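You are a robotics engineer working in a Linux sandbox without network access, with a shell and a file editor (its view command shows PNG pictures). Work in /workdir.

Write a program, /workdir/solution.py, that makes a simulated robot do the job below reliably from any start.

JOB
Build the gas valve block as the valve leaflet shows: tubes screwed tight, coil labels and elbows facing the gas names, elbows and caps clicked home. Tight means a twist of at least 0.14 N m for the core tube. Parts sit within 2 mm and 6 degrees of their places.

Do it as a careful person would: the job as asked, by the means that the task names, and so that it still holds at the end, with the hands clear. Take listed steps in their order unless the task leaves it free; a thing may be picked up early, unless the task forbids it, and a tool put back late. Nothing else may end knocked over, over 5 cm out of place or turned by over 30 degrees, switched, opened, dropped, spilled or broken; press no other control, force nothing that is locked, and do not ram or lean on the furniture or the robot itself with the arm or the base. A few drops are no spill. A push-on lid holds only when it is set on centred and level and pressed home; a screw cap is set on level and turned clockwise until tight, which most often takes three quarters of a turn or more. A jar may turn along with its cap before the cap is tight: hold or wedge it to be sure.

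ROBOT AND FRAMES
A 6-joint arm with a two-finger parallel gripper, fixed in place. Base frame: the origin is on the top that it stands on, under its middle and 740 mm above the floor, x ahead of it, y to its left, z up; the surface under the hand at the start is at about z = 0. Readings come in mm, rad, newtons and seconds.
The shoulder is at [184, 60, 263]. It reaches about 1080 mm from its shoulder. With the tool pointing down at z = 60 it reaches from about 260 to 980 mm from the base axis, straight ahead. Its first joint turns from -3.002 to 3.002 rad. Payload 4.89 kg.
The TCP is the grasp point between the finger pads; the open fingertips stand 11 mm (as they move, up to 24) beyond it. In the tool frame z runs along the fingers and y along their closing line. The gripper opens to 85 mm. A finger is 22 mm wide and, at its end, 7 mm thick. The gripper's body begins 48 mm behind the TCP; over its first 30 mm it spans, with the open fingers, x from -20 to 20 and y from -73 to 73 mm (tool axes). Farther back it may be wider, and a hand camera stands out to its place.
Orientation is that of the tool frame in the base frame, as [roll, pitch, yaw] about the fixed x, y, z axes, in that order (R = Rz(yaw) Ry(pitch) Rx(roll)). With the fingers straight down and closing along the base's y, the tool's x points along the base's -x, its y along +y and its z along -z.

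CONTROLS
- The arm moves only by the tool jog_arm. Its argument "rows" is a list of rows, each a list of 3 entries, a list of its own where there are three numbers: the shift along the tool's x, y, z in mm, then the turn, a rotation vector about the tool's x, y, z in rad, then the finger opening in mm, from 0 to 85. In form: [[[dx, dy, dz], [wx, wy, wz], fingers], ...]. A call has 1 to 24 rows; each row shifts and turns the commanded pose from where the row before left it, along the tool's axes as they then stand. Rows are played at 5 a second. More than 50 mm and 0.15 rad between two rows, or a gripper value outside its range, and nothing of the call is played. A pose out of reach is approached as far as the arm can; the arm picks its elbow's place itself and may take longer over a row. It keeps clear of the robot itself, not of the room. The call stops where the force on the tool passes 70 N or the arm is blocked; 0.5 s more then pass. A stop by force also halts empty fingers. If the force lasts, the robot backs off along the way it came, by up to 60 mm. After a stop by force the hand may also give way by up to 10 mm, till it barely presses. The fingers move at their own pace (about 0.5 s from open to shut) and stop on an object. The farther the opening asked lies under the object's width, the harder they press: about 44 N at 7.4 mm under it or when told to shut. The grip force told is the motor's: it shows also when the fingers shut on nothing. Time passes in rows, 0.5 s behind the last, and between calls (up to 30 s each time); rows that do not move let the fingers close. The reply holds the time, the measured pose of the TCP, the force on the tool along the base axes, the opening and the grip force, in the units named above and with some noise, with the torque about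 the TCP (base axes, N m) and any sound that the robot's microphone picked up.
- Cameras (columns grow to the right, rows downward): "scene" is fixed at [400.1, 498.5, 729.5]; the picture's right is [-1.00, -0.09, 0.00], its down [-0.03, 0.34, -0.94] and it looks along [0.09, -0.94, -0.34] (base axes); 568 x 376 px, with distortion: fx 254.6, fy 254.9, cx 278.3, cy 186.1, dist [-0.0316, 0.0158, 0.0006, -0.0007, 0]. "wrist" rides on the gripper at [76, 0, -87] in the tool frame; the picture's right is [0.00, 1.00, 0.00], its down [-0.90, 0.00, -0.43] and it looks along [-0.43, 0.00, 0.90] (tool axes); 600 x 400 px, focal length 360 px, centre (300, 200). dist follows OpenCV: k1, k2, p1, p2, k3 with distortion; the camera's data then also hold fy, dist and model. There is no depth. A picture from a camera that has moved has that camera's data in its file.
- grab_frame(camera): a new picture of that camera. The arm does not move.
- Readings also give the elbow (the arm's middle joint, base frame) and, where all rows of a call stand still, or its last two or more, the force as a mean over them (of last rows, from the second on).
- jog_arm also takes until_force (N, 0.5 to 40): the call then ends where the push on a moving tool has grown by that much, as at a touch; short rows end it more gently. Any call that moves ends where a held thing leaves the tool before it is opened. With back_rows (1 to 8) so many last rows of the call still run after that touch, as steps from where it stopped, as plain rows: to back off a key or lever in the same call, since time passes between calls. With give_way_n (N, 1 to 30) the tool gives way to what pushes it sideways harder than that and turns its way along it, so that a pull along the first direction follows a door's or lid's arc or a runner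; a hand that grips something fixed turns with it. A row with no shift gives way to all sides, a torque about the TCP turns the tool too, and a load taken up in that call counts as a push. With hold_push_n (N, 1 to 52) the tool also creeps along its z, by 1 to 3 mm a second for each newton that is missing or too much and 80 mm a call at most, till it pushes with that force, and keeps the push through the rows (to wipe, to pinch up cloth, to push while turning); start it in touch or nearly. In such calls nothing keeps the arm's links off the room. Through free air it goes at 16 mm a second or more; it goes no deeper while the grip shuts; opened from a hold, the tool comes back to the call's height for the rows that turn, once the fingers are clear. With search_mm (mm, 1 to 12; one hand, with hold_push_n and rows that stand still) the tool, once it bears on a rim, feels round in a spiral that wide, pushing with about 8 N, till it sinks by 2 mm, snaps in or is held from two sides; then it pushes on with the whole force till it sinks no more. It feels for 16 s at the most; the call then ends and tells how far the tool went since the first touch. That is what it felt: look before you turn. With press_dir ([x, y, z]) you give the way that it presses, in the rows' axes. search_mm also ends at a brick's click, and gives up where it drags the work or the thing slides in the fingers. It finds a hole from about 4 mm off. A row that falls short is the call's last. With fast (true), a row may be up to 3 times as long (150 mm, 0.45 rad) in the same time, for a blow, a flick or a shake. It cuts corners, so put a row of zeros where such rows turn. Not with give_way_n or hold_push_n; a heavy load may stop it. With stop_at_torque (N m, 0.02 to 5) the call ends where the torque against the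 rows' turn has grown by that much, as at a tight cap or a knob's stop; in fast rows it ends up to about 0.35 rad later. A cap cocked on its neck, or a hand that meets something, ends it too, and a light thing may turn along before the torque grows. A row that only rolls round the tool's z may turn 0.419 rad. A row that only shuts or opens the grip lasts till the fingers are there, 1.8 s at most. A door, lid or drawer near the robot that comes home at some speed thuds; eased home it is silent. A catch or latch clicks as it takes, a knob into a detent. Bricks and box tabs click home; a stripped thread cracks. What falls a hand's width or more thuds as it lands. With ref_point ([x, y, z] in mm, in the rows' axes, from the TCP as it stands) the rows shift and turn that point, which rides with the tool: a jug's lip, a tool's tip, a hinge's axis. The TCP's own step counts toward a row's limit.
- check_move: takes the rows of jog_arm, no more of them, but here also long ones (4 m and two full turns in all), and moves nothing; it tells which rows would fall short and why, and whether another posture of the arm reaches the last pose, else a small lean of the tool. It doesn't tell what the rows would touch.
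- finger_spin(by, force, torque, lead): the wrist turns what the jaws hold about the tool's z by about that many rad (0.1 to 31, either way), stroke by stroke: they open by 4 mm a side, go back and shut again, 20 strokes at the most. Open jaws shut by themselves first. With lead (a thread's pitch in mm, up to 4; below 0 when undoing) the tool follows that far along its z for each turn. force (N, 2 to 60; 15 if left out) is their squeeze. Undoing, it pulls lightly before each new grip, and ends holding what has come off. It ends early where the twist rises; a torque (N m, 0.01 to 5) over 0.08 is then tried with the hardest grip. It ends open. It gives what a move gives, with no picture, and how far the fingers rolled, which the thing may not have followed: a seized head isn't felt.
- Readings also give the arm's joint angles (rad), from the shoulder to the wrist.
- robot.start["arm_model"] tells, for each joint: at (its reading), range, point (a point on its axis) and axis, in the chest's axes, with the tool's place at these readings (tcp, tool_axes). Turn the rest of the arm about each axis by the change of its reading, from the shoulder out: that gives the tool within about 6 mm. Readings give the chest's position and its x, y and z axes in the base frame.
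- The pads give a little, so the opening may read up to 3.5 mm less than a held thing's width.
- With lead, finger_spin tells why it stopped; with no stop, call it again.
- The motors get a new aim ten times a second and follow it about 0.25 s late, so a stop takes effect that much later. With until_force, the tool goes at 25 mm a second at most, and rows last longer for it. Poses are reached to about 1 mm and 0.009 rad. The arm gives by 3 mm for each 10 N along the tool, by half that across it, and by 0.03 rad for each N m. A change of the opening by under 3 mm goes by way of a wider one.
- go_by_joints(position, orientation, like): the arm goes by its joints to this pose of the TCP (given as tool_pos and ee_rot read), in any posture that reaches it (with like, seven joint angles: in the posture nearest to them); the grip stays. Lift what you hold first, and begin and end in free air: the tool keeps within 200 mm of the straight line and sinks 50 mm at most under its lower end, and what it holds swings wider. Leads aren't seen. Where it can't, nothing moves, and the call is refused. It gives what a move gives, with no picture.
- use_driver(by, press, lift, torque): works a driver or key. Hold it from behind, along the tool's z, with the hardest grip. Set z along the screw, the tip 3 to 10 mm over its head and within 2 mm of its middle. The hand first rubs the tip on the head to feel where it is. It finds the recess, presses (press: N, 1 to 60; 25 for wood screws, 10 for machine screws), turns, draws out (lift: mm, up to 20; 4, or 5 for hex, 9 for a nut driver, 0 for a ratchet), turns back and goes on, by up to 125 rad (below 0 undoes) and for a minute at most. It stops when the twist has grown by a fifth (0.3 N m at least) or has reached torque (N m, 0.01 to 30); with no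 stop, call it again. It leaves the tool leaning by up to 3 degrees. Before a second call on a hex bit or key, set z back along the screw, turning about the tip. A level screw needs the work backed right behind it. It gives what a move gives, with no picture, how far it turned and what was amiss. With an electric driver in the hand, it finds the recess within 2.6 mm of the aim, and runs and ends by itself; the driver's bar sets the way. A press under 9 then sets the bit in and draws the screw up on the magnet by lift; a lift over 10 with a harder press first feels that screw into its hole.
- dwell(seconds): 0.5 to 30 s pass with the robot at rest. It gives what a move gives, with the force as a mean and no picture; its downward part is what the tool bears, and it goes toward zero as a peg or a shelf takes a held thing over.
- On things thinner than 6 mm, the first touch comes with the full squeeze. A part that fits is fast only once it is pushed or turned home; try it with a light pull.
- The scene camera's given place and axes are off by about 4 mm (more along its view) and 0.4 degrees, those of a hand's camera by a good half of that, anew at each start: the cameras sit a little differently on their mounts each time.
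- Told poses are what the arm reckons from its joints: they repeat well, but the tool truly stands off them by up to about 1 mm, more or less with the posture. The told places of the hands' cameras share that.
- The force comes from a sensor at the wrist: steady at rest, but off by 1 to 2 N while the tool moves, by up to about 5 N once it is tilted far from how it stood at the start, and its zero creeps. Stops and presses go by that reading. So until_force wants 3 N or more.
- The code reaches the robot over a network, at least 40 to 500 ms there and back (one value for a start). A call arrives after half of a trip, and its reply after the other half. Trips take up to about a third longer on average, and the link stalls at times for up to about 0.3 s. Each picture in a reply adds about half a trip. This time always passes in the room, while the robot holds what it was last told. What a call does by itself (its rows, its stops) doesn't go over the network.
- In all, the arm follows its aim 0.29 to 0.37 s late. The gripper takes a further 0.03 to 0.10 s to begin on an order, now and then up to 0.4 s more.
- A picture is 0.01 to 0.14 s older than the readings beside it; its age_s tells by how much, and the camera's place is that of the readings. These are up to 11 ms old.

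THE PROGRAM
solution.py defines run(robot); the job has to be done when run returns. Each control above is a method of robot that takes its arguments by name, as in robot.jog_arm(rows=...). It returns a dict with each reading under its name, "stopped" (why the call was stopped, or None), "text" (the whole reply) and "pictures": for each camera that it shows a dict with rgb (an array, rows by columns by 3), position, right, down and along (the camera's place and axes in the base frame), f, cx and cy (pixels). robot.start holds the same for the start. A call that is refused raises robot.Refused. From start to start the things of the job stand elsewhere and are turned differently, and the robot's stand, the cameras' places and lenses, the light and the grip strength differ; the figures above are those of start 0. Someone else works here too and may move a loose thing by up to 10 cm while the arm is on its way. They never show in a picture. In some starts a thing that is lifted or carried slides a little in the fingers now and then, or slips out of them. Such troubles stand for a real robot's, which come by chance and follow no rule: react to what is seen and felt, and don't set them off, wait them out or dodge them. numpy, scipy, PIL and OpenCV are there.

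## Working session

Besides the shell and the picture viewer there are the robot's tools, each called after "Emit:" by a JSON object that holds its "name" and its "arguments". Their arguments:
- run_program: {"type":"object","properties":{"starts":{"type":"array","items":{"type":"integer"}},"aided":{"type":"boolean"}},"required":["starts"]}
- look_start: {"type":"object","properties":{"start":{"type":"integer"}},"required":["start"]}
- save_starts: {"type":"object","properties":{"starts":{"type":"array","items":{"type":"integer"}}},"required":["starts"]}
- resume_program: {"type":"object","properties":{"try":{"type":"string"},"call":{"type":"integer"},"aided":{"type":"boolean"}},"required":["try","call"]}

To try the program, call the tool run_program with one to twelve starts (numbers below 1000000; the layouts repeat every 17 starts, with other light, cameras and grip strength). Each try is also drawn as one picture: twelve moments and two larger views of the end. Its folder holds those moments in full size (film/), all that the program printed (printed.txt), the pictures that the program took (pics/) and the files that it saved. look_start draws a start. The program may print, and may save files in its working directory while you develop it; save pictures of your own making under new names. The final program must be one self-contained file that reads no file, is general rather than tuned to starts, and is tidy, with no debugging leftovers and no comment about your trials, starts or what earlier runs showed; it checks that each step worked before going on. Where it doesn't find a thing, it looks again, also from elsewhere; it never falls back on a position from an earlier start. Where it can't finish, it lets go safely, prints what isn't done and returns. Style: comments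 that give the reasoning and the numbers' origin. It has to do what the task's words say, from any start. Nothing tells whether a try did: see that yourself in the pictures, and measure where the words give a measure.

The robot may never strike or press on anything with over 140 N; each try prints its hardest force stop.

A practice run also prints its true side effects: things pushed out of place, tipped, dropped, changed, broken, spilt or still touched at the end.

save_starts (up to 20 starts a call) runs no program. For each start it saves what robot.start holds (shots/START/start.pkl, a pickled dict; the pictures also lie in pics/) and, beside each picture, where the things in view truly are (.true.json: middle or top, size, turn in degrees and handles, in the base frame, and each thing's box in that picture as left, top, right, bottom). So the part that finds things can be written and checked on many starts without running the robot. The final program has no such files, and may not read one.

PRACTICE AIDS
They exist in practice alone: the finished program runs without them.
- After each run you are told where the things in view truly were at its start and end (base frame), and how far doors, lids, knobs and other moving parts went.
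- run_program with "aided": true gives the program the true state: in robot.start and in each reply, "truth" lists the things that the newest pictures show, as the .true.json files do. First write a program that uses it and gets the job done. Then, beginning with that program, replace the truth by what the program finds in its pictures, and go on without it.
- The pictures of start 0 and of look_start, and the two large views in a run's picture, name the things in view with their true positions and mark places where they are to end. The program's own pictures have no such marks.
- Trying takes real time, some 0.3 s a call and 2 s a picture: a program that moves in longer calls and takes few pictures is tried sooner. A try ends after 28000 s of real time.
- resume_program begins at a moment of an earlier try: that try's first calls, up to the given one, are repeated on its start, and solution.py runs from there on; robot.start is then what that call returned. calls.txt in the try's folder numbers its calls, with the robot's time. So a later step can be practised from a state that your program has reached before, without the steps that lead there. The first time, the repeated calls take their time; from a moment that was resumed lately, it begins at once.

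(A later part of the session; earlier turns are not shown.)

Emit:
{"name": "run_program", "arguments": {"starts": [219,220,221,223,224,225,226,227]}}

```text
start 219: the program ran to its end; ended at 1042 s after 442 calls; force stops 0; side effects: none; picture: runs/039_start219/film.png
truly, at the start (base frame, mm): valve plunger middle [194.0, 664.0, 20.0], turned 0.0 degrees; valve coil middle [387.0, 251.0, 17.0], turned -69.0 degrees; valve plunger middle [125.0, 624.0, 20.0], turned -53.0 degrees; valve coil middle [143.0, 496.0, 17.0], turned -42.0 degrees; valve plunger middle [126.0, 735.0, 20.0], turned -5.0 degrees; valve coil middle [227.0, 200.0, 17.0], turned -92.0 degrees; coil cap middle [412.0, 328.0, 6.0], turned -148.0 degrees; green hose elbow middle [115.0, 596.0, 8.0], turned 135.0 degrees; core tube middle [139.0, 882.0, 30.0], turned 55.0 degrees; coil cap middle [407.0, 500.0, 6.0], turned -114.0 degrees; core tube middle [390.0, 681.0, 30.0], turned 78.0 degrees; coil cap middle [191.0, 555.0, 6.0], turned -137.0 degrees; blue hose elbow middle [41.0, 708.0, 9.0], turned -139.0 degrees; coil rack middle [259.0, 351.0, 8.0], turned -90.0 degrees; gas manifold middle [290.0, 600.0, 22.0], turned -90.0 degrees; blue heel post middle [278.0, 112.0, 27.0], turned -90.0 degrees
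truly, at the end (base frame, mm): valve coil middle [313.0, 599.0, 72.0], turned -90.0 degrees; valve coil middle [313.0, 665.0, 72.0], turned -91.0 degrees; valve coil middle [312.0, 533.0, 72.0], turned -90.0 degrees; core tube middle [307.0, 533.0, 67.0], turned -63.0 degrees; coil cap middle [307.0, 665.0, 96.0], turned -120.0 degrees; green hose elbow middle [257.0, 666.0, 46.0], turned -91.0 degrees; core tube middle [307.0, 599.0, 67.0], turned 31.0 degrees; coil cap middle [307.0, 533.0, 96.0], turned -102.0 degrees; red hose elbow middle [257.0, 600.0, 46.0], turned -90.0 degrees; core tube middle [307.0, 665.0, 67.0], turned 84.0 degrees; coil cap middle [307.0, 599.0, 96.0], turned -143.0 degrees; blue hose elbow middle [257.0, 534.0, 46.0], turned -90.0 degrees; gas manifold middle [289.0, 600.0, 22.0], turned -90.0 degrees; coil rack middle [259.0, 351.0, 8.0], turned -90.0 degrees; plunger rack middle [283.0, 847.0, 10.0], turned -91.0 degrees; valve leaflet middle [551.0, 496.0, 133.0], turned -88.0 degrees
The valve block is built.

start 220: the program ran to its end; ended at 1083 s after 459 calls; force stops 0; side effects: none; picture: runs/039_start220/film.png
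truly, at the start (base frame, mm): valve coil middle [368.0, -520.0, 17.0], turned -116.0 degrees; valve plunger middle [342.0, -562.0, 20.0], turned 23.0 degrees; valve coil middle [105.0, -318.0, 20.0], turned -180.0 degrees; valve coil middle [-8.0, -501.0, 17.0], turned 66.0 degrees; core tube middle [429.0, -888.0, 30.0], turned 47.0 degrees; coil cap middle [186.0, -315.0, 6.0], turned 1.0 degrees; green hose elbow middle [540.0, -689.0, 16.0], turned -50.0 degrees; core tube middle [235.0, -741.0, 30.0], turned -28.0 degrees; coil cap middle [-131.0, -380.0, 6.0], turned 82.0 degrees; red hose elbow middle [225.0, -897.0, 8.0], turned -45.0 degrees; core tube middle [204.0, -674.0, 30.0], turned -78.0 degrees; coil cap middle [16.0, -303.0, 11.0], turned -124.0 degrees; blue hose elbow middle [508.0, -816.0, 9.0], turned -158.0 degrees
truly, at the end (base frame, mm): valve coil middle [249.0, -621.0, 72.0], turned 135.0 degrees; valve coil middle [156.0, -528.0, 72.0], turned 135.0 degrees; valve coil middle [203.0, -574.0, 72.0], turned 134.0 degrees; core tube middle [160.0, -524.0, 67.0], turned 42.0 degrees; coil cap middle [253.0, -617.0, 96.0], turned 15.0 degrees; green hose elbow middle [289.0, -582.0, 46.0], turned 135.0 degrees; core tube middle [207.0, -570.0, 67.0], turned -22.0 degrees; coil cap middle [160.0, -524.0, 96.0], turned 123.0 degrees; red hose elbow middle [242.0, -535.0, 46.0], turned 134.0 degrees; core tube middle [253.0, -617.0, 67.0], turned -61.0 degrees; coil cap middle [207.0, -570.0, 96.0], turned -105.0 degrees; blue hose elbow middle [196.0, -488.0, 46.0], turned 136.0 degrees; gas manifold middle [219.0, -558.0, 22.0], turned 135.0 degrees; coil rack middle [53.0, -392.0, 8.0], turned 135.0 degrees; plunger rack middle [385.0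, -725.0, 10.0], turned 135.0 degrees; valve leaflet middle [14.0, -728.0, 133.0], turned 135.0 degrees
The valve block is built.

start 221: the program ran to its end; ended at 1154 s after 523 calls; force stops 0; side effects: none; picture: runs/039_start221/film.png
truly, at the start (base frame, mm): valve plunger middle [592.0, -388.0, 20.0], turned -146.0 degrees; valve coil middle [207.0, -434.0, 17.0], turned -89.0 degrees; valve plunger middle [899.0, -345.0, 20.0], turned -48.0 degrees; valve coil middle [289.0, -306.0, 22.0], turned 153.0 degrees; valve plunger middle [763.0, -166.0, 20.0], turned -92.0 degrees; valve coil middle [236.0, -128.0, 17.0], turned 112.0 degrees; core tube middle [837.0, -384.0, 30.0], turned -62.0 degrees; coil cap middle [606.0, -161.0, 6.0], turned 40.0 degrees; green hose elbow middle [673.0, -436.0, 8.0], turned -26.0 degrees; core tube middle [715.0, -135.0, 12.0], turned -167.0 degrees; coil cap middle [396.0, -197.0, 6.0], turned 71.0 degrees; red hose elbow middle [861.0, -173.0, 9.0], turned 96.0 degrees; core tube middle [760.0, -443.0, 30.0], turned 77.0 degrees; coil cap middle [328.0, -251.0, 11.0], turned -81.0 degrees; blue hose elbow middle [673.0, -70.0, 8.0], turned 157.0 degrees; valve leaflet middle [488.0, -550.0, 133.0], turned 179.0 degrees
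truly, at the end (base frame, mm): valve coil middle [500.0, -314.0, 72.0], turned 180.0 degrees; valve coil middle [566.0, -313.0, 72.0], turned 180.0 degrees; valve coil middle [434.0, -314.0, 72.0], turned -180.0 degrees; core tube middle [500.0, -308.0, 67.0], turned -86.0 degrees; coil cap middle [566.0, -308.0, 96.0], turned 16.0 degrees; green hose elbow middle [566.0, -258.0, 46.0], turned -180.0 degrees; core tube middle [434.0, -308.0, 67.0], turned 60.0 degrees; coil cap middle [500.0, -308.0, 96.0], turned 72.0 degrees; red hose elbow middle [500.0, -258.0, 46.0], turned -180.0 degrees; core tube middle [566.0, -308.0, 67.0], turned 76.0 degrees; coil cap middle [434.0, -308.0, 96.0], turned -77.0 degrees; blue hose elbow middle [434.0, -258.0, 46.0], turned 180.0 degrees; gas manifold middle [500.0, -290.0, 22.0], turned 180.0 degrees; coil rack middle [246.0, -284.0, 8.0], turned -178.0 degrees; plunger rack middle [735.0, -290.0, 10.0], turned -180.0 degrees; valve leaflet middle [488.0, -550.0, 133.0], turned 179.0 degrees
green elbow, green station: the part is not between the fingers
The valve block is built.

start 223: the program ran to its end; ended at 1104 s after 484 calls; force stops 0; side effects: none; picture: runs/039_start223/film.png
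truly, at the start (base frame, mm): valve plunger middle [914.0, -178.0, 20.0], turned 9.0 degrees; valve coil middle [340.0, -312.0, 21.0], turned 14.0 degrees; valve plunger middle [631.0, -102.0, 20.0], turned 174.0 degrees; valve coil middle [332.0, -455.0, 17.0], turned -135.0 degrees; valve plunger middle [553.0, -328.0, 20.0], turned -158.0 degrees; valve coil middle [431.0, -83.0, 17.0], turned 2.0 degrees; core tube middle [808.0, -130.0, 30.0], turned -81.0 degrees; coil cap middle [316.0, -242.0, 11.0], turned 63.0 degrees; green hose elbow middle [844.0, -349.0, 8.0], turned 165.0 degrees; core tube middle [853.0, -92.0, 30.0], turned -100.0 degrees; coil cap middle [174.0, -141.0, 6.0], turned -167.0 degrees; red hose elbow middle [600.0, -121.0, 8.0], turned 58.0 degrees; core tube middle [760.0, -113.0, 30.0], turned 162.0 degrees; coil cap middle [370.0, -104.0, 6.0], turned -21.0 degrees; blue hose elbow middle [912.0, -250.0, 9.0], turned 79.0 degrees; gas manifold middle [550.0, -240.0, 22.0], turned -180.0 degrees
truly, at the end (base frame, mm): valve coil middle [549.0, -263.0, 72.0], turned -180.0 degrees; valve coil middle [483.0, -263.0, 72.0], turned -180.0 degrees; valve coil middle [615.0, -263.0, 72.0], turned 180.0 degrees; core tube middle [550.0, -258.0, 67.0], turned -101.0 degrees; coil cap middle [550.0, -258.0, 96.0], turned 89.0 degrees; green hose elbow middle [615.0, -207.0, 46.0], turned -178.0 degrees; core tube middle [484.0, -257.0, 67.0], turned -122.0 degrees; coil cap middle [484.0, -257.0, 95.0], turned -135.0 degrees; red hose elbow middle [550.0, -207.0, 46.0], turned 179.0 degrees; core tube middle [616.0, -258.0, 67.0], turned 142.0 degrees; coil cap middle [616.0, -258.0, 95.0], turned -23.0 degrees; blue hose elbow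 middle [484.0, -207.0, 46.0], turned 179.0 degrees; gas manifold middle [550.0, -240.0, 22.0], turned 180.0 degrees; coil rack middle [319.0, -228.0, 8.0], turned 178.0 degrees; plunger rack middle [785.0, -240.0, 10.0], turned -180.0 degrees; valve leaflet middle [653.0, -506.0, 133.0], turned -178.0 degrees
The valve block is built.

start 224: the program ran to its end; ended at 1018 s after 446 calls; force stops 0; side effects: none; picture: runs/039_start224/film.png
truly, at the start (base frame, mm): valve plunger middle [901.0, -154.0, 20.0], turned -67.0 degrees; valve coil middle [234.0, -301.0, 22.0], turned 85.0 degrees; valve plunger middle [944.0, -165.0, 20.0], turned 56.0 degrees; valve coil middle [582.0, -42.0, 17.0], turned -61.0 degrees; valve plunger middle [638.0, -354.0, 20.0], turned 80.0 degrees; valve coil middle [509.0, -121.0, 17.0], turned 169.0 degrees; core tube middle [901.0, -262.0, 30.0], turned -113.0 degrees; coil cap middle [208.0, -439.0, 6.0], turned -140.0 degrees; green hose elbow middle [588.0, -348.0, 8.0], turned 99.0 degrees; core tube middle [521.0, -348.0, 30.0], turned -158.0 degrees; coil cap middle [281.0, -174.0, 11.0], turned -84.0 degrees; red hose elbow middle [739.0, -389.0, 8.0], turned 94.0 degrees; core tube middle [888.0, -93.0, 30.0], turned -156.0 degrees; coil cap middle [434.0, -338.0, 6.0], turned 99.0 degrees; blue hose elbow middle [714.0, -95.0, 9.0], turned -123.0 degrees; valve leaflet middle [474.0, -502.0, 133.0], turned -180.0 degrees
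truly, at the end (base frame, mm): valve coil middle [483.0, -263.0, 72.0], turned 180.0 degrees; valve coil middle [549.0, -263.0, 72.0], turned 180.0 degrees; valve coil middle [615.0, -263.0, 72.0], turned 180.0 degrees; core tube middle [549.0, -257.0, 67.0], turned -126.0 degrees; coil cap middle [549.0, -257.0, 96.0], turned -97.0 degrees; green hose elbow middle [615.0, -207.0, 46.0], turned 180.0 degrees; core tube middle [615.0, -257.0, 67.0], turned -138.0 degrees; coil cap middle [483.0, -257.0, 96.0], turned -57.0 degrees; red hose elbow middle [549.0, -207.0, 46.0], turned 180.0 degrees; core tube middle [483.0, -257.0, 67.0], turned -177.0 degrees; coil cap middle [615.0, -257.0, 96.0], turned 111.0 degrees; blue hose elbow middle [483.0, -207.0, 46.0], turned -180.0 degrees; gas manifold middle [549.0, -239.0, 22.0], turned 180.0 degrees; coil rack middle [315.0, -240.0, 8.0], turned -180.0 degrees; plunger rack middle [785.0, -240.0, 10.0], turned -180.0 degrees; valve leaflet middle [474.0, -502.0, 133.0], turned -180.0 degrees
The valve block is built.

start 225: the program ran to its end; ended at 945 s after 447 calls; force stops 0; side effects: none; picture: runs/039_start225/film.png
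truly, at the start (base frame, mm): valve coil middle [228.0, 353.0, 22.0], turned 22.0 degrees; valve plunger middle [150.0, 866.0, 20.0], turned -147.0 degrees; valve coil middle [173.0, 596.0, 17.0], turned -36.0 degrees; valve coil middle [451.0, 276.0, 17.0], turned -159.0 degrees; core tube middle [255.0, 899.0, 30.0], turned -93.0 degrees; coil cap middle [336.0, 164.0, 6.0], turned -12.0 degrees; green hose elbow middle [391.0, 681.0, 8.0], turned 148.0 degrees; core tube middle [158.0, 716.0, 30.0], turned -97.0 degrees; coil cap middle [238.0, 189.0, 6.0], turned 112.0 degrees; red hose elbow middle [160.0, 936.0, 8.0], turned 70.0 degrees; core tube middle [414.0, 886.0, 30.0], turned -123.0 degrees; coil cap middle [394.0, 465.0, 6.0], turned 49.0 degrees; blue hose elbow middle [162.0, 770.0, 9.0], turned 40.0 degrees; red guide post middle [386.0, 62.0, 43.0], turned -90.0 degrees; valve leaflet middle [560.0, 619.0, 133.0], turned -89.0 degrees; coil rack middle [290.0, 315.0, 8.0], turned -90.0 degrees
truly, at the end (base frame, mm): valve coil middle [312.0, 550.0, 72.0], turned -90.0 degrees; valve coil middle [313.0, 616.0, 72.0], turned -90.0 degrees; valve coil middle [312.0, 484.0, 72.0], turned -90.0 degrees; core tube middle [307.0, 484.0, 67.0], turned -114.0 degrees; coil cap middle [307.0, 616.0, 96.0], turned 30.0 degrees; green hose elbow middle [257.0, 616.0, 46.0], turned -90.0 degrees; core tube middle [307.0, 616.0, 67.0], turned -105.0 degrees; coil cap middle [307.0, 484.0, 96.0], turned 147.0 degrees; red hose elbow middle [257.0, 550.0, 46.0], turned -90.0 degrees; core tube middle [307.0, 550.0, 67.0], turned 179.0 degrees; coil cap middle [307.0, 550.0, 96.0], turned 63.0 degrees; blue hose elbow middle [257.0, 484.0, 46.0], turned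 -90.0 degrees; gas manifold middle [289.0, 550.0, 22.0], turned -90.0 degrees; coil rack middle [290.0, 315.0, 8.0], turned -90.0 degrees; plunger rack middle [290.0, 785.0, 10.0], turned -90.0 degrees; valve leaflet middle [560.0, 619.0, 133.0], turned -89.0 degrees
The valve block is built.

start 226: the program ran to its end; ended at 1281 s after 502 calls; force stops 0; side effects: none; picture: runs/039_start226/film.png
truly, at the start (base frame, mm): valve plunger middle [1018.0, 393.0, 20.0], turned -47.0 degrees; valve coil middle [621.0, 374.0, 17.0], turned 70.0 degrees; valve plunger middle [521.0, 249.0, 20.0], turned -176.0 degrees; valve coil middle [350.0, -95.0, 17.0], turned -130.0 degrees; valve plunger middle [546.0, 440.0, 20.0], turned 93.0 degrees; valve coil middle [492.0, 58.0, 22.0], turned 125.0 degrees; core tube middle [916.0, 277.0, 30.0], turned 132.0 degrees; coil cap middle [290.0, 97.0, 6.0], turned 4.0 degrees; green hose elbow middle [782.0, 235.0, 8.0], turned 151.0 degrees; core tube middle [838.0, 389.0, 43.0], turned -126.0 degrees; coil cap middle [578.0, -83.0, 6.0], turned -81.0 degrees; red hose elbow middle [640.0, 78.0, 8.0], turned -5.0 degrees; core tube middle [776.0, 542.0, 30.0], turned -142.0 degrees; coil cap middle [430.0, 230.0, 6.0], turned 54.0 degrees; blue hose elbow middle [711.0, 503.0, 9.0], turned -119.0 degrees; red guide post middle [352.0, -194.0, 43.0], turned -135.0 degrees
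truly, at the end (base frame, mm): valve coil middle [693.0, 249.0, 72.0], turned -135.0 degrees; valve coil middle [599.0, 156.0, 72.0], turned -135.0 degrees; valve coil middle [645.0, 202.0, 72.0], turned -135.0 degrees; core tube middle [642.0, 206.0, 67.0], turned 137.0 degrees; coil cap middle [595.0, 160.0, 96.0], turned 14.0 degrees; green hose elbow middle [653.0, 289.0, 46.0], turned -135.0 degrees; core tube middle [595.0, 160.0, 67.0], turned 51.0 degrees; coil cap middle [642.0, 206.0, 96.0], turned -45.0 degrees; red hose elbow middle [606.0, 242.0, 46.0], turned -136.0 degrees; core tube middle [688.0, 253.0, 67.0], turned -165.0 degrees; coil cap middle [688.0, 253.0, 96.0], turned 45.0 degrees; blue hose elbow middle [559.0, 195.0, 46.0], turned -135.0 degrees; gas manifold middle [629.0, 219.0, 22.0], turned -135.0 degrees; coil rack middle [452.0, 55.0, 8.0], turned -134.0 degrees; valve leaflet middle [810.0, 33.0, 133.0], turned -136.0 degrees; plunger rack middle [838.0, 389.0, 10.0], turned -126.0 degrees
core tube, green station: the part slipped out
The valve block is built.

start 227: the program ran to its end; ended at 1226 s after 635 calls; force stops 0; side effects: none; picture: runs/039_start227/film.png
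truly, at the start (base frame, mm): valve plunger middle [170.0, -290.0, 20.0], turned -146.0 degrees; valve coil middle [171.0, -501.0, 17.0], turned -114.0 degrees; valve plunger middle [154.0, -160.0, 20.0], turned -68.0 degrees; valve coil middle [142.0, -756.0, 17.0], turned -66.0 degrees; valve plunger middle [157.0, -203.0, 20.0], turned 124.0 degrees; valve coil middle [385.0, -804.0, 17.0], turned -25.0 degrees; core tube middle [392.0, -37.0, 30.0], turned 167.0 degrees; coil cap middle [303.0, -752.0, 6.0], turned -167.0 degrees; green hose elbow middle [142.0, -346.0, 8.0], turned -100.0 degrees; core tube middle [389.0, -342.0, 30.0], turned -3.0 degrees; coil cap middle [455.0, -664.0, 6.0], turned -86.0 degrees; red hose elbow middle [165.0, -245.0, 8.0], turned -79.0 degrees; core tube middle [446.0, -143.0, 30.0], turned -71.0 degrees; coil cap middle [171.0, -659.0, 6.0], turned 65.0 degrees; blue hose elbow middle [366.0, -65.0, 16.0], turned -77.0 degrees; plunger rack middle [304.0, -173.0, 10.0], turned -90.0 degrees
truly, at the end (base frame, mm): valve coil middle [314.0, -333.0, 72.0], turned -90.0 degrees; valve coil middle [314.0, -400.0, 72.0], turned -90.0 degrees; valve coil middle [314.0, -465.0, 72.0], turned -90.0 degrees; core tube middle [308.0, -465.0, 67.0], turned 124.0 degrees; coil cap middle [308.0, -399.0, 96.0], turned -163.0 degrees; green hose elbow middle [258.0, -333.0, 46.0], turned -90.0 degrees; core tube middle [308.0, -333.0, 67.0], turned -12.0 degrees; coil cap middle [308.0, -465.0, 96.0], turned -92.0 degrees; red hose elbow middle [258.0, -399.0, 46.0], turned -90.0 degrees; core tube middle [308.0, -399.0, 67.0], turned -105.0 degrees; coil cap middle [308.0, -333.0, 96.0], turned 79.0 degrees; blue hose elbow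 middle [258.0, -465.0, 46.0], turned -90.0 degrees; gas manifold middle [290.0, -399.0, 22.0], turned -90.0 degrees; coil rack middle [290.0, -635.0, 8.0], turned -90.0 degrees; plunger rack middle [304.0, -173.0, 10.0], turned -90.0 degrees; valve leaflet middle [541.0, -419.0, 133.0], turned -90.0 degrees
plunger, blue station: the part slipped out
The valve block is built.
```

View /workdir/runs/039_start227/film.png

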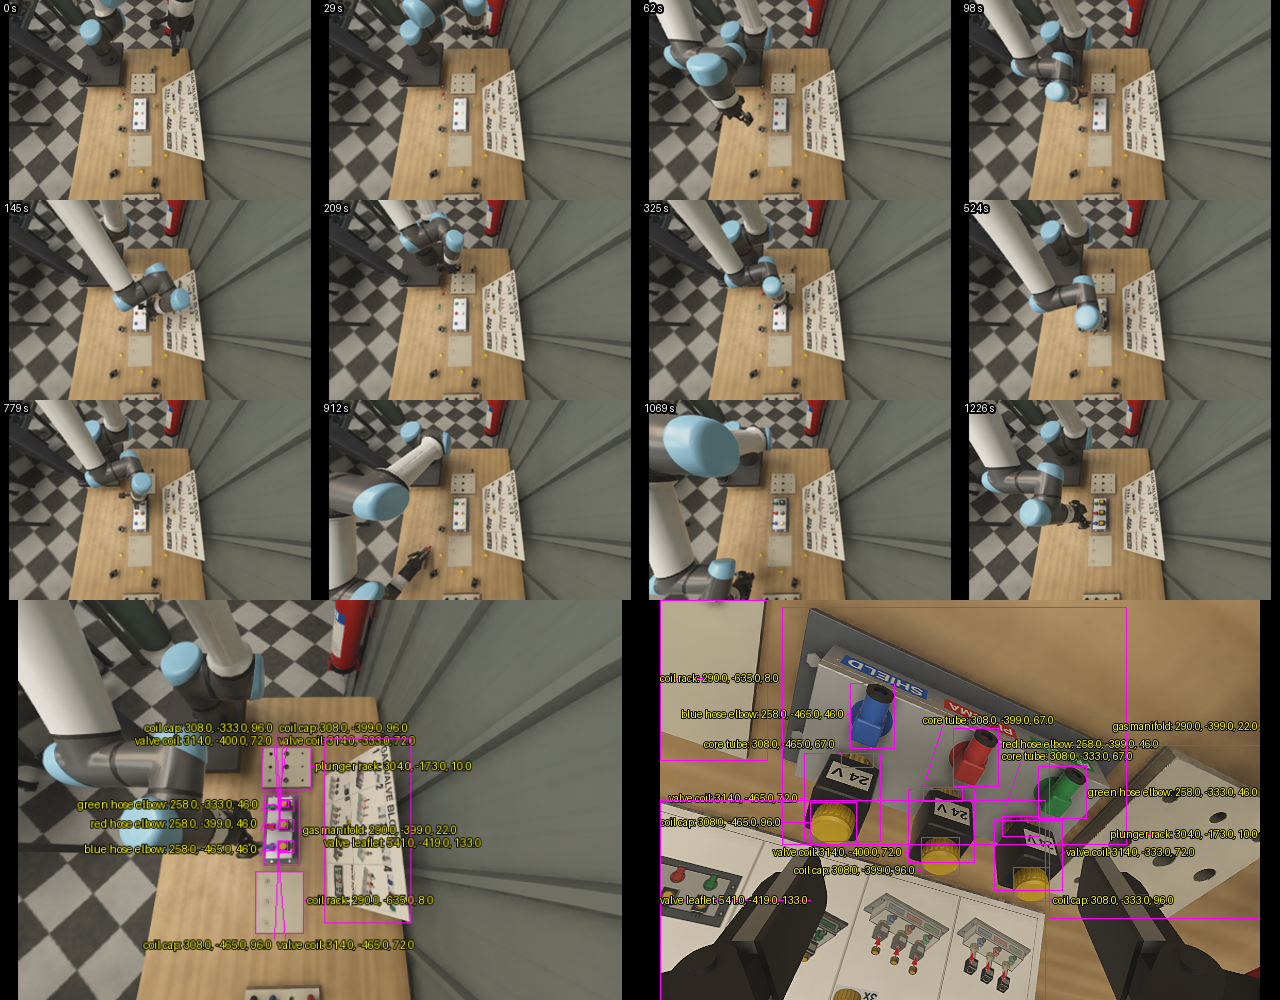

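View /workdir/runs/039_start226/film.png

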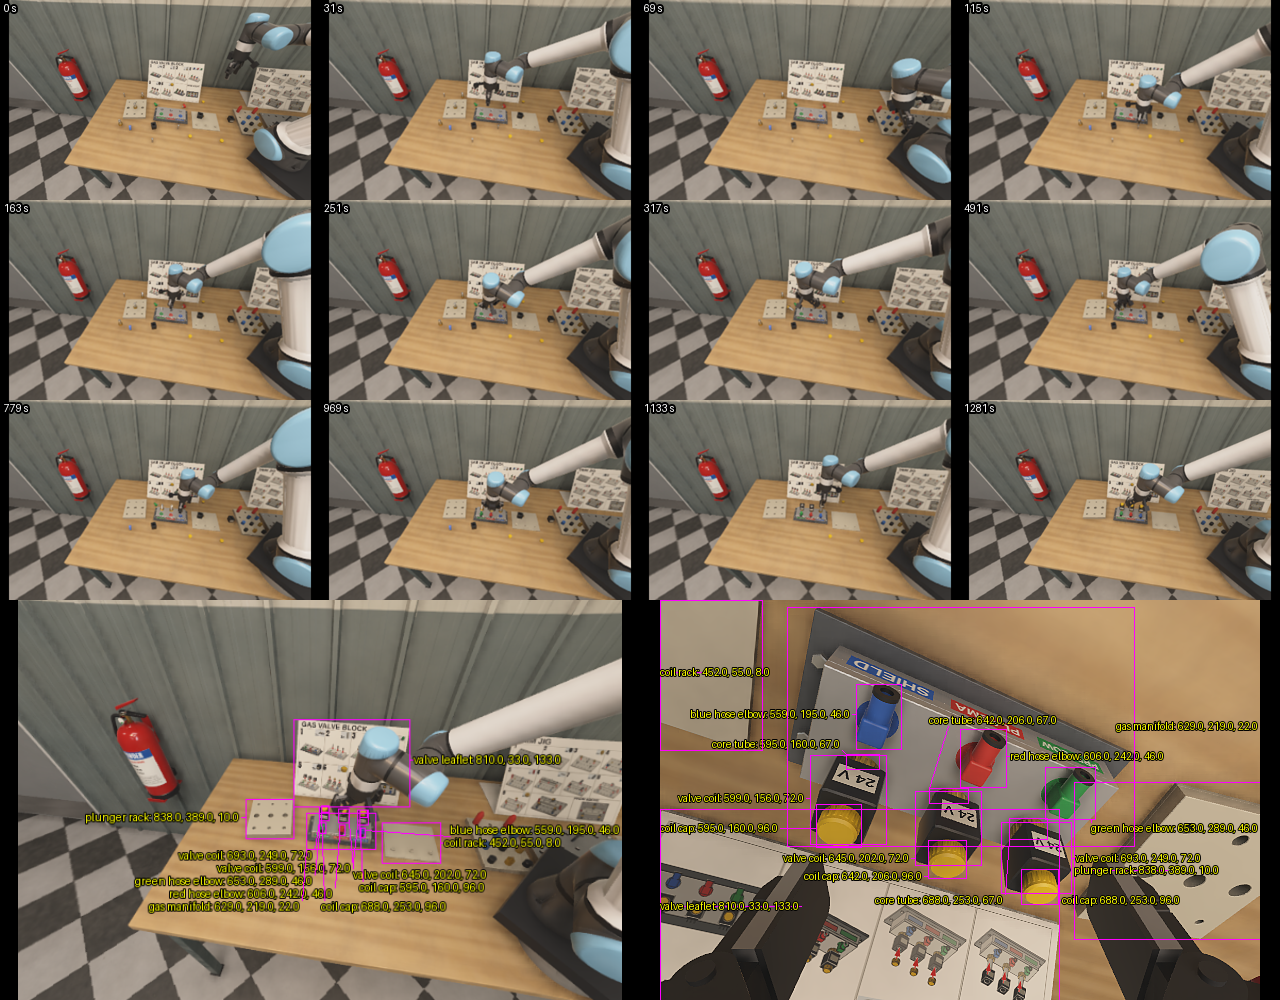

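```bash
cd /workdir; ls runs/039_start227 runs/039_start227/film; for d in runs/039_start*; do echo $d; cat $d/printed.txt; done; sed -n 1,60p solution.py
```

```text
runs/039_start227:
calls.txt
film
film.png
pics
printed.txt
solution.py

runs/039_start227/film:
00_0s.png
01_29s.png
02_62s.png
03_98s.png
04_145s.png
05_209s.png
06_325s.png
07_524s.png
08_779s.png
09_912s.png
10_1069s.png
11_1226s.png
runs/039_start219
The valve block is built.
runs/039_start220
The valve block is built.
runs/039_start221
green elbow, green station: the part is not between the fingers
The valve block is built.
runs/039_start223
The valve block is built.
runs/039_start224
The valve block is built.
runs/039_start225
The valve block is built.
runs/039_start226
core tube, green station: the part slipped out
The valve block is built.
runs/039_start227
plunger, blue station: the part slipped out
The valve block is built.
"""Builds the gas valve block as its leaflet shows.

The leaflet's order is: plungers into the bores, dark end down; core tubes screwed tight over them; each elbow
clicked into the port of its colour, hose towards the gas names; coils over the tubes, labels the same way; caps
clicked onto the studs.

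The block is spotted by its three coloured ports and measured from close by, which also calibrates the hand camera.
A survey of the bench then finds racks, leaflet and parts by fitting their shapes to edges and colours. For each
part the program plans one grip that suits both the pick and the seat, regripping where there is none. It sights
the part before the pick, in the fingers and in its seat, and inspects the block after each of the leaflet's steps.
Whatever has been moved or has slipped out is searched for and taken up again.

Lengths are in mm; angles are in degrees unless they belong to joints, rotation vectors or the robot's controls.
"""
import itertools
from collections import namedtuple
from contextlib import suppress
from copy import copy
from functools import lru_cache

import cv2
import numpy as np
from scipy import ndimage
from scipy.spatial.transform import Rotation

# ---------------------------------------------------------------------------------------------
# Poses (4 x 4 matrices, mm) and the arm's kinematics
# ---------------------------------------------------------------------------------------------

UP = np.array([0., 0., 1.])


def pose(turn=np.eye(3), at=(0, 0, 0)):
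    T = np.eye(4)
    T[:3, :3], T[:3, 3] = turn, at
    return T


def shift(x=0., y=0., z=0.):
    return pose(at=(x, y, z))


def spin(axis, degrees):
    """A turn about the x (0), y (1) or z (2) axis."""
    T = np.eye(4)
    i, j = (axis + 1) % 3, (axis + 2) % 3
    T[i, i] = T[j, j] = np.cos(np.radians(degrees))
    T[j, i] = np.sin(np.radians(degrees))
    T[i, j] = -T[j, i]
    return T


def inverse(T):
    return pose(T[:3, :3].T, -T[:3, :3].T @ T[:3, 3])


def apply(T, points):
    return np.asarray(points, float) @ T[:3, :3].T + T[:3, 3]
```

```bash
cd /workdir; grep -n -i -E "trial|earlier run|truth|debug|open\(|pickle|imwrite|\.save|TODO|start [0-9]|layout|practice|simul" solution.py; echo ---; grep -n "print(" solution.py; echo ---; python -m pyflakes solution.py 2>&1 | head; awk 'length>120' solution.py | wc -l
```

```text
---
2093:                print(f'{kind.name}, {station} station: {mishap}')
2134:                print(f'{kind.name}, {station} station: it does not sit right')
2160:        print(f'Stopped: {trouble}.')
2164:    print('Not done: ' + ', '.join(left) if left else 'The valve block is built.')
---
python3.13: No module named pyflakes
0
```

Emit:
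{"name": "run_program", "arguments": {"starts": [228,229,230,231,232,233,234,235]}}

```text
start 228: the program ran to its end; ended at 1175 s after 465 calls; force stops 0; side effects: none; picture: runs/040_start228/film.png
truly, at the start (base frame, mm): valve plunger middle [888.0, -35.0, 20.0], turned -33.0 degrees; valve coil middle [367.0, -346.0, 22.0], turned 39.0 degrees; valve plunger middle [583.0, -336.0, 20.0], turned -92.0 degrees; valve coil middle [309.0, -261.0, 22.0], turned 59.0 degrees; valve plunger middle [718.0, -348.0, 20.0], turned -52.0 degrees; valve coil middle [387.0, -121.0, 17.0], turned -94.0 degrees; core tube middle [908.0, -284.0, 30.0], turned 37.0 degrees; coil cap middle [485.0, -78.0, 6.0], turned -41.0 degrees; green hose elbow middle [646.0, -345.0, 8.0], turned -23.0 degrees; core tube middle [680.0, -123.0, 30.0], turned -60.0 degrees; coil cap middle [320.0, -117.0, 6.0], turned -37.0 degrees; red hose elbow middle [512.0, -108.0, 8.0], turned -140.0 degrees; core tube middle [786.0, -111.0, 30.0], turned -37.0 degrees; coil cap middle [242.0, -249.0, 11.0], turned -180.0 degrees; blue hose elbow middle [508.0, -339.0, 9.0], turned -172.0 degrees
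truly, at the end (base frame, mm): valve coil middle [484.0, -262.0, 72.0], turned 179.0 degrees; valve coil middle [550.0, -263.0, 72.0], turned -179.0 degrees; valve coil middle [615.0, -263.0, 72.0], turned 180.0 degrees; core tube middle [484.0, -257.0, 67.0], turned 20.0 degrees; coil cap middle [616.0, -257.0, 96.0], turned -45.0 degrees; green hose elbow middle [616.0, -207.0, 46.0], turned -180.0 degrees; core tube middle [616.0, -257.0, 67.0], turned -72.0 degrees; coil cap middle [484.0, -257.0, 95.0], turned -33.0 degrees; red hose elbow middle [550.0, -207.0, 46.0], turned 178.0 degrees; core tube middle [550.0, -257.0, 67.0], turned -55.0 degrees; coil cap middle [550.0, -257.0, 95.0], turned -139.0 degrees; blue hose elbow middle [484.0, -207.0, 46.0], turned 180.0 degrees; gas manifold middle [550.0, -239.0, 22.0], turned 180.0 degrees; coil rack middle [309.0, -267.0, 8.0], turned -180.0 degrees; plunger rack middle [785.0, -240.0, 10.0], turned -180.0 degrees; valve leaflet middle [578.0, -490.0, 133.0], turned -178.0 degrees
The valve block is built.

start 229: the program ran to its end; ended at 1141 s after 495 calls; force stops 0; side effects: none; picture: runs/040_start229/film.png
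truly, at the start (base frame, mm): valve plunger middle [671.0, -423.0, 20.0], turned 163.0 degrees; valve coil middle [250.0, -155.0, 17.0], turned 170.0 degrees; valve plunger middle [494.0, -411.0, 20.0], turned 50.0 degrees; valve coil middle [454.0, -169.0, 17.0], turned -87.0 degrees; valve plunger middle [518.0, -116.0, 20.0], turned -64.0 degrees; valve coil middle [202.0, -281.0, 22.0], turned -33.0 degrees; core tube middle [876.0, -385.0, 30.0], turned 42.0 degrees; coil cap middle [350.0, -181.0, 6.0], turned 147.0 degrees; green hose elbow middle [885.0, -436.0, 8.0], turned 75.0 degrees; core tube middle [696.0, -161.0, 30.0], turned 34.0 degrees; coil cap middle [122.0, -290.0, 6.0], turned 23.0 degrees; red hose elbow middle [753.0, -425.0, 8.0], turned -99.0 degrees; core tube middle [850.0, -223.0, 30.0], turned 34.0 degrees; coil cap middle [424.0, -391.0, 6.0], turned 66.0 degrees; blue hose elbow middle [619.0, -401.0, 9.0], turned 73.0 degrees
truly, at the end (base frame, mm): valve coil middle [434.0, -313.0, 72.0], turned -180.0 degrees; valve coil middle [566.0, -312.0, 72.0], turned -180.0 degrees; valve coil middle [500.0, -313.0, 72.0], turned 180.0 degrees; core tube middle [434.0, -307.0, 67.0], turned 25.0 degrees; coil cap middle [566.0, -307.0, 96.0], turned 162.0 degrees; green hose elbow middle [566.0, -257.0, 46.0], turned -179.0 degrees; core tube middle [566.0, -307.0, 67.0], turned 20.0 degrees; coil cap middle [434.0, -307.0, 96.0], turned 64.0 degrees; red hose elbow middle [500.0, -257.0, 46.0], turned 180.0 degrees; core tube middle [500.0, -307.0, 67.0], turned 7.0 degrees; coil cap middle [500.0, -307.0, 96.0], turned 80.0 degrees; blue hose elbow middle [434.0, -257.0, 46.0], turned -179.0 degrees; gas manifold middle [500.0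, -289.0, 22.0], turned 180.0 degrees; coil rack middle [265.0, -290.0, 8.0], turned -180.0 degrees; plunger rack middle [735.0, -290.0, 10.0], turned -180.0 degrees; valve leaflet middle [509.0, -545.0, 133.0], turned -180.0 degrees
coil, green station: the part is not between the fingers
The valve block is built.

start 230: the program ran to its end; ended at 952 s after 461 calls; force stops 0; side effects: none; picture: runs/040_start230/film.png
truly, at the start (base frame, mm): valve plunger middle [690.0, -101.0, 20.0], turned 75.0 degrees; valve coil middle [214.0, -307.0, 22.0], turned 71.0 degrees; valve plunger middle [524.0, -205.0, 20.0], turned 159.0 degrees; valve coil middle [280.0, -413.0, 17.0], turned -79.0 degrees; valve plunger middle [782.0, -154.0, 20.0], turned 75.0 degrees; valve coil middle [430.0, -392.0, 17.0], turned -170.0 degrees; core tube middle [789.0, -407.0, 30.0], turned 55.0 degrees; coil cap middle [489.0, -400.0, 6.0], turned -16.0 degrees; green hose elbow middle [689.0, -172.0, 8.0], turned 22.0 degrees; core tube middle [601.0, -198.0, 30.0], turned 70.0 degrees; coil cap middle [363.0, -166.0, 6.0], turned -90.0 degrees; red hose elbow middle [844.0, -266.0, 8.0], turned -158.0 degrees; core tube middle [873.0, -326.0, 30.0], turned -172.0 degrees; coil cap middle [577.0, -146.0, 6.0], turned -139.0 degrees; blue hose elbow middle [894.0, -268.0, 9.0], turned -87.0 degrees; gas manifold middle [500.0, -290.0, 22.0], turned -180.0 degrees
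truly, at the end (base frame, mm): valve coil middle [434.0, -312.0, 72.0], turned -180.0 degrees; valve coil middle [500.0, -312.0, 72.0], turned 180.0 degrees; valve coil middle [566.0, -312.0, 72.0], turned 180.0 degrees; core tube middle [500.0, -307.0, 67.0], turned 48.0 degrees; coil cap middle [434.0, -307.0, 96.0], turned -16.0 degrees; green hose elbow middle [566.0, -256.0, 46.0], turned 180.0 degrees; core tube middle [566.0, -307.0, 67.0], turned 70.0 degrees; coil cap middle [500.0, -307.0, 96.0], turned -90.0 degrees; red hose elbow middle [500.0, -256.0, 46.0], turned -180.0 degrees; core tube middle [434.0, -307.0, 67.0], turned 171.0 degrees; coil cap middle [566.0, -307.0, 96.0], turned -151.0 degrees; blue hose elbow middle [434.0, -257.0, 46.0], turned 180.0 degrees; gas manifold middle [500.0, -289.0, 22.0], turned -180.0 degrees; coil rack middle [258.0, -295.0, 8.0], turned 179.0 degrees; plunger rack middle [735.0, -290.0, 10.0], turned -180.0 degrees; valve leaflet middle [441.0, -556.0, 133.0], turned 179.0 degrees
The valve block is built.

start 231: the program ran to its end; ended at 959 s after 460 calls; force stops 0; side effects: none; picture: runs/040_start231/film.png
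truly, at the start (base frame, mm): valve plunger middle [492.0, 805.0, 20.0], turned 68.0 degrees; valve coil middle [294.0, 268.0, 22.0], turned -48.0 degrees; valve plunger middle [178.0, 750.0, 20.0], turned -163.0 degrees; valve coil middle [158.0, 421.0, 17.0], turned 112.0 degrees; valve plunger middle [108.0, 699.0, 20.0], turned -144.0 degrees; valve coil middle [400.0, 450.0, 17.0], turned 99.0 degrees; core tube middle [439.0, 795.0, 30.0], turned -135.0 degrees; coil cap middle [185.0, 283.0, 6.0], turned 46.0 degrees; green hose elbow middle [385.0, 661.0, 8.0], turned -169.0 degrees; core tube middle [396.0, 549.0, 30.0], turned -67.0 degrees; coil cap middle [366.0, 314.0, 11.0], turned -161.0 degrees; red hose elbow middle [173.0, 624.0, 8.0], turned 38.0 degrees; core tube middle [434.0, 894.0, 30.0], turned 24.0 degrees; coil cap middle [152.0, 499.0, 6.0], turned -178.0 degrees; blue hose elbow middle [153.0, 582.0, 9.0], turned -69.0 degrees
truly, at the end (base frame, mm): valve coil middle [312.0, 484.0, 72.0], turned -90.0 degrees; valve coil middle [312.0, 549.0, 72.0], turned -90.0 degrees; valve coil middle [312.0, 616.0, 72.0], turned -90.0 degrees; core tube middle [307.0, 550.0, 67.0], turned -133.0 degrees; coil cap middle [307.0, 550.0, 96.0], turned 60.0 degrees; green hose elbow middle [256.0, 616.0, 46.0], turned -90.0 degrees; core tube middle [307.0, 616.0, 67.0], turned -55.0 degrees; coil cap middle [307.0, 484.0, 96.0], turned -141.0 degrees; red hose elbow middle [256.0, 550.0, 46.0], turned -90.0 degrees; core tube middle [307.0, 484.0, 67.0], turned 23.0 degrees; coil cap middle [307.0, 616.0, 96.0], turned 179.0 degrees; blue hose elbow middle [256.0, 484.0, 46.0], turned -91.0 degrees; gas manifold middle [289.0, 550.0, 22.0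], turned -90.0 degrees; coil rack middle [295.0, 306.0, 8.0], turned -90.0 degrees; valve leaflet middle [542.0, 543.0, 133.0], turned -89.0 degrees; plunger rack middle [290.0, 785.0, 10.0], turned -90.0 degrees
The valve block is built.

start 232: the program ran to its end; ended at 1126 s after 500 calls; force stops 0; side effects: none; picture: runs/040_start232/film.png
truly, at the start (base frame, mm): valve plunger middle [133.0, 907.0, 20.0], turned -42.0 degrees; valve coil middle [59.0, 477.0, 17.0], turned 166.0 degrees; valve plunger middle [23.0, 813.0, 20.0], turned 64.0 degrees; valve coil middle [108.0, 630.0, 17.0], turned 109.0 degrees; valve plunger middle [123.0, 977.0, 20.0], turned 65.0 degrees; valve coil middle [119.0, 306.0, 17.0], turned -110.0 degrees; core tube middle [142.0, 846.0, 30.0], turned 50.0 degrees; coil cap middle [121.0, 511.0, 6.0], turned 92.0 degrees; green hose elbow middle [57.0, 738.0, 8.0], turned -32.0 degrees; core tube middle [117.0, 565.0, 30.0], turned -159.0 degrees; coil cap middle [365.0, 602.0, 6.0], turned -165.0 degrees; red hose elbow middle [449.0, 898.0, 8.0], turned -58.0 degrees; core tube middle [347.0, 776.0, 30.0], turned -46.0 degrees; coil cap middle [274.0, 237.0, 6.0], turned -90.0 degrees; blue hose elbow middle [407.0, 941.0, 9.0], turned -7.0 degrees; gas manifold middle [240.0, 650.0, 22.0], turned -90.0 degrees
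truly, at the end (base frame, mm): valve coil middle [263.0, 650.0, 72.0], turned -90.0 degrees; valve coil middle [263.0, 716.0, 72.0], turned -90.0 degrees; valve coil middle [263.0, 584.0, 72.0], turned -90.0 degrees; core tube middle [257.0, 584.0, 67.0], turned 31.0 degrees; coil cap middle [258.0, 716.0, 96.0], turned 94.0 degrees; green hose elbow middle [207.0, 716.0, 46.0], turned -90.0 degrees; core tube middle [258.0, 650.0, 67.0], turned -174.0 degrees; coil cap middle [257.0, 584.0, 96.0], turned -162.0 degrees; red hose elbow middle [207.0, 650.0, 46.0], turned -91.0 degrees; core tube middle [258.0, 716.0, 67.0], turned -46.0 degrees; coil cap middle [258.0, 650.0, 96.0], turned -51.0 degrees; blue hose elbow middle [207.0, 584.0, 46.0], turned -92.0 degrees; gas manifold middle [240.0, 650.0, 22.0], turned -90.0 degrees; coil rack middle [292.0, 406.0, 8.0], turned -93.0 degrees; plunger rack middle [255.0, 876.0, 10.0], turned -92.0 degrees; valve leaflet middle [498.0, 641.0, 133.0], turned -91.0 degrees
red elbow, red station: the part does not stand where it was put
The valve block is built.

start 233: the program ran to its end; ended at 1139 s after 469 calls; force stops 0; side effects: none; picture: runs/040_start233/film.png
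truly, at the start (base frame, mm): valve plunger middle [348.0, 720.0, 20.0], turned -59.0 degrees; valve coil middle [40.0, 563.0, 17.0], turned 170.0 degrees; valve plunger middle [360.0, 931.0, 20.0], turned -98.0 degrees; valve coil middle [43.0, 487.0, 17.0], turned 57.0 degrees; valve plunger middle [52.0, 622.0, 20.0], turned 76.0 degrees; valve coil middle [128.0, 212.0, 17.0], turned 177.0 degrees; core tube middle [127.0, 623.0, 30.0], turned 103.0 degrees; coil cap middle [351.0, 462.0, 6.0], turned -89.0 degrees; green hose elbow middle [66.0, 849.0, 8.0], turned -71.0 degrees; core tube middle [209.0, 931.0, 30.0], turned -5.0 degrees; coil cap middle [299.0, 232.0, 6.0], turned 61.0 degrees; red hose elbow middle [104.0, 782.0, 8.0], turned -47.0 degrees; core tube middle [95.0, 736.0, 30.0], turned -131.0 degrees; coil cap middle [102.0, 380.0, 6.0], turned 52.0 degrees; blue hose elbow middle [361.0, 527.0, 9.0], turned 52.0 degrees; gas manifold middle [240.0, 600.0, 22.0], turned -90.0 degrees
truly, at the end (base frame, mm): valve coil middle [262.0, 665.0, 72.0], turned -90.0 degrees; valve coil middle [262.0, 600.0, 72.0], turned -90.0 degrees; valve coil middle [263.0, 534.0, 72.0], turned -90.0 degrees; core tube middle [257.0, 666.0, 67.0], turned 92.0 degrees; coil cap middle [257.0, 666.0, 96.0], turned -75.0 degrees; green hose elbow middle [206.0, 666.0, 46.0], turned -90.0 degrees; core tube middle [257.0, 534.0, 67.0], turned -21.0 degrees; coil cap middle [257.0, 534.0, 96.0], turned 91.0 degrees; red hose elbow middle [207.0, 600.0, 46.0], turned -91.0 degrees; core tube middle [257.0, 600.0, 67.0], turned -143.0 degrees; coil cap middle [257.0, 600.0, 96.0], turned 42.0 degrees; blue hose elbow middle [207.0, 534.0, 46.0], turned -90.0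 degrees; gas manifold middle [239.0, 600.0, 22.0], turned -90.0 degrees; coil rack middle [240.0, 365.0, 8.0], turned -90.0 degrees; plunger rack middle [240.0, 835.0, 10.0], turned -90.0 degrees; valve leaflet middle [492.0, 649.0, 133.0], turned -92.0 degrees
The valve block is built.

start 234: the program ran to its end; ended at 993 s after 440 calls; force stops 0; side effects: none; picture: runs/040_start234/film.png
truly, at the start (base frame, mm): valve plunger middle [897.0, -238.0, 20.0], turned -66.0 degrees; valve coil middle [225.0, -333.0, 22.0], turned 112.0 degrees; valve plunger middle [617.0, -173.0, 20.0], turned -36.0 degrees; valve coil middle [356.0, -390.0, 17.0], turned 154.0 degrees; valve plunger middle [654.0, -173.0, 20.0], turned 157.0 degrees; valve coil middle [485.0, -188.0, 17.0], turned 56.0 degrees; core tube middle [751.0, -188.0, 30.0], turned 80.0 degrees; coil cap middle [346.0, -168.0, 6.0], turned -138.0 degrees; green hose elbow middle [816.0, -143.0, 8.0], turned -156.0 degrees; core tube middle [864.0, -349.0, 30.0], turned 178.0 degrees; coil cap middle [574.0, -164.0, 6.0], turned 164.0 degrees; red hose elbow middle [659.0, -106.0, 8.0], turned -146.0 degrees; core tube middle [455.0, -408.0, 30.0], turned -138.0 degrees; coil cap middle [288.0, -284.0, 11.0], turned 57.0 degrees; blue hose elbow middle [836.0, -421.0, 9.0], turned 95.0 degrees; valve leaflet middle [500.0, -540.0, 133.0], turned 180.0 degrees
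truly, at the end (base frame, mm): valve coil middle [434.0, -313.0, 72.0], turned -180.0 degrees; valve coil middle [500.0, -313.0, 72.0], turned 180.0 degrees; valve coil middle [566.0, -313.0, 72.0], turned -180.0 degrees; core tube middle [500.0, -307.0, 67.0], turned 61.0 degrees; coil cap middle [500.0, -307.0, 96.0], turned -136.0 degrees; green hose elbow middle [565.0, -257.0, 46.0], turned -179.0 degrees; core tube middle [434.0, -307.0, 67.0], turned 165.0 degrees; coil cap middle [566.0, -307.0, 96.0], turned 150.0 degrees; red hose elbow middle [500.0, -257.0, 46.0], turned -180.0 degrees; core tube middle [566.0, -307.0, 67.0], turned -113.0 degrees; coil cap middle [434.0, -307.0, 96.0], turned 77.0 degrees; blue hose elbow middle [434.0, -257.0, 47.0], turned -180.0 degrees; gas manifold middle [500.0, -289.0, 22.0], turned 180.0 degrees; coil rack middle [260.0, -273.0, 8.0], turned 176.0 degrees; valve leaflet middle [500.0, -540.0, 133.0], turned 180.0 degrees; plunger rack middle [744.0, -294.0, 10.0], turned 179.0 degrees
The valve block is built.

start 235: the program ran to its end; ended at 1279 s after 532 calls; force stops 0; side effects: none; picture: runs/040_start235/film.png
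truly, at the start (base frame, mm): valve plunger middle [-13.0, 697.0, 20.0], turned 141.0 degrees; valve coil middle [101.0, 342.0, 17.0], turned 163.0 degrees; valve plunger middle [370.0, 559.0, 20.0], turned -39.0 degrees; valve coil middle [366.0, 674.0, 17.0], turned 12.0 degrees; valve coil middle [303.0, 285.0, 22.0], turned -10.0 degrees; core tube middle [111.0, 950.0, 30.0], turned 72.0 degrees; coil cap middle [47.0, 438.0, 6.0], turned 8.0 degrees; green hose elbow middle [295.0, 736.0, 16.0], turned 177.0 degrees; core tube middle [316.0, 982.0, 30.0], turned 93.0 degrees; coil cap middle [131.0, 522.0, 6.0], turned -109.0 degrees; red hose elbow middle [315.0, 633.0, 8.0], turned 0.0 degrees; core tube middle [129.0, 661.0, 30.0], turned 100.0 degrees; coil cap middle [349.0, 507.0, 6.0], turned -134.0 degrees; blue hose elbow middle [325.0, 583.0, 9.0], turned -163.0 degrees; coil rack middle [240.0, 365.0, 8.0], turned -90.0 degrees; gas manifold middle [240.0, 600.0, 22.0], turned -90.0 degrees
truly, at the end (base frame, mm): valve coil middle [263.0, 600.0, 72.0], turned -90.0 degrees; valve coil middle [263.0, 666.0, 72.0], turned -90.0 degrees; valve coil middle [262.0, 534.0, 72.0], turned -90.0 degrees; core tube middle [257.0, 600.0, 67.0], turned 51.0 degrees; coil cap middle [257.0, 600.0, 95.0], turned 0.0 degrees; green hose elbow middle [207.0, 666.0, 46.0], turned -91.0 degrees; core tube middle [257.0, 534.0, 67.0], turned 84.0 degrees; coil cap middle [257.0, 666.0, 96.0], turned -119.0 degrees; red hose elbow middle [207.0, 600.0, 46.0], turned -89.0 degrees; core tube middle [257.0, 666.0, 67.0], turned 95.0 degrees; coil cap middle [257.0, 534.0, 96.0], turned -120.0 degrees; blue hose elbow middle [207.0, 534.0, 46.0], turned -91.0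 degrees; gas manifold middle [239.0, 600.0, 22.0], turned -90.0 degrees; coil rack middle [240.0, 365.0, 8.0], turned -90.0 degrees; plunger rack middle [240.0, 835.0, 10.0], turned -90.0 degrees; valve leaflet middle [508.0, 616.0, 133.0], turned -92.0 degrees
red elbow, red station: the part does not stand where it was put
The valve block is built.
```

```bash
cd /workdir; head -c 1500 runs/040_start234/calls.txt; echo; grep -n -i -E "click|hold_push|sound" runs/040_start234/calls.txt | cut -c1-260 | head -40; ls runs/040_start234/pics | wc -l; grep -n -i "click" solution.py
```

```text
1 1.6 s jog_arm
2 1.8 s grab_frame
3 4.0 s check_move
4 7.5 s jog_arm
5 8.9 s jog_arm
6 9.1 s grab_frame
7 9.6 s check_move
8 12.8 s jog_arm
9 14.3 s jog_arm
10 14.5 s grab_frame
11 14.9 s check_move
12 17.0 s jog_arm
13 18.4 s jog_arm
14 18.7 s grab_frame
15 19.1 s check_move
16 22.4 s jog_arm
17 23.8 s jog_arm
18 24.1 s grab_frame
19 24.5 s check_move
20 26.6 s jog_arm
21 28.0 s jog_arm
22 28.2 s grab_frame
23 30.5 s check_move
24 33.8 s jog_arm
25 35.2 s jog_arm
26 35.5 s grab_frame
27 35.9 s check_move
28 37.8 s jog_arm
29 39.2 s jog_arm
30 39.4 s grab_frame
31 39.9 s check_move
32 41.9 s jog_arm
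33 43.5 s jog_arm
34 43.7 s grab_frame
35 44.1 s check_move
36 46.0 s jog_arm
37 47.5 s jog_arm
38 47.7 s grab_frame
39 48.1 s check_move
40 50.0 s jog_arm
41 51.4 s jog_arm
42 51.6 s grab_frame
43 52.1 s check_move
44 55.1 s jog_arm
45 56.6 s jog_arm
46 56.8 s grab_frame
47 57.3 s check_move
48 61.8 s jog_arm
49 63.3 s jog_arm
50 63.5 s grab_frame
51 63.9 s check_move
52 66.6 s jog_arm
53 68.0 s jog_arm
54 68.2 s grab_frame
55 68.7 s check_move
56 70.5 s jog_arm
57 72.0 s jog_arm
58 72.2 s grab_frame
59 72.6 s check_move
60 74.5 s jog_arm
61 75.9 s jog_arm
62 76.1 s grab_frame
63 76.5 s check_move
64 78.4 s jog_arm
65 79.9 s jog_arm
66 80.1 s grab_frame
67 80.5 s check_move
68 82.4 s jog_arm
69 83.8 s jog_arm
70 84.0 s grab_frame
71 98.6 s check_move
72 101.2 s jog_arm
73 102.7 s jog_arm
74 102.9 s grab_frame
75 104.5 s jog_arm
76 107.8 s jog_arm
77 109.3 s jog_arm
78 111.3 s jo
162
4:clicked into the port of its colour, hose towards the gas names; coils over the tubes, labels the same way; caps
5:clicked onto the studs.
418:        self.clicked, self.misses = False, 0
1419:PERCH = 3.  # mm above its seat at which an elbow is let go if it is not to click yet
1434:    """Whether the part needs no more than to be screwed or clicked home; 4 degrees leave 2 for the error of sight."""
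1592:        self.held, self.held_width, self.clicked = None, 0., False
1614:            self.clicked = heard.rfind('snap') > heard.rfind('pop')
1700:CLICKS = (CAP, *ELBOWS.values())
1938:        arm.held_width, arm.clicked = arm.width, part.clicked
1979:        part.clicked, arm.held = arm.clicked, None
2003:            if home and part.kind in CLICKS and not arm.clicked:
2053:    def click_home(self, part, seat):
2054:        """Presses on the part's top with the shut fingertips, twice as hard as a click takes."""
2064:        part.clicked = True
2086:                elif kind in CLICKS and not part.clicked:
2087:                    self.click_home(part, seat)
```

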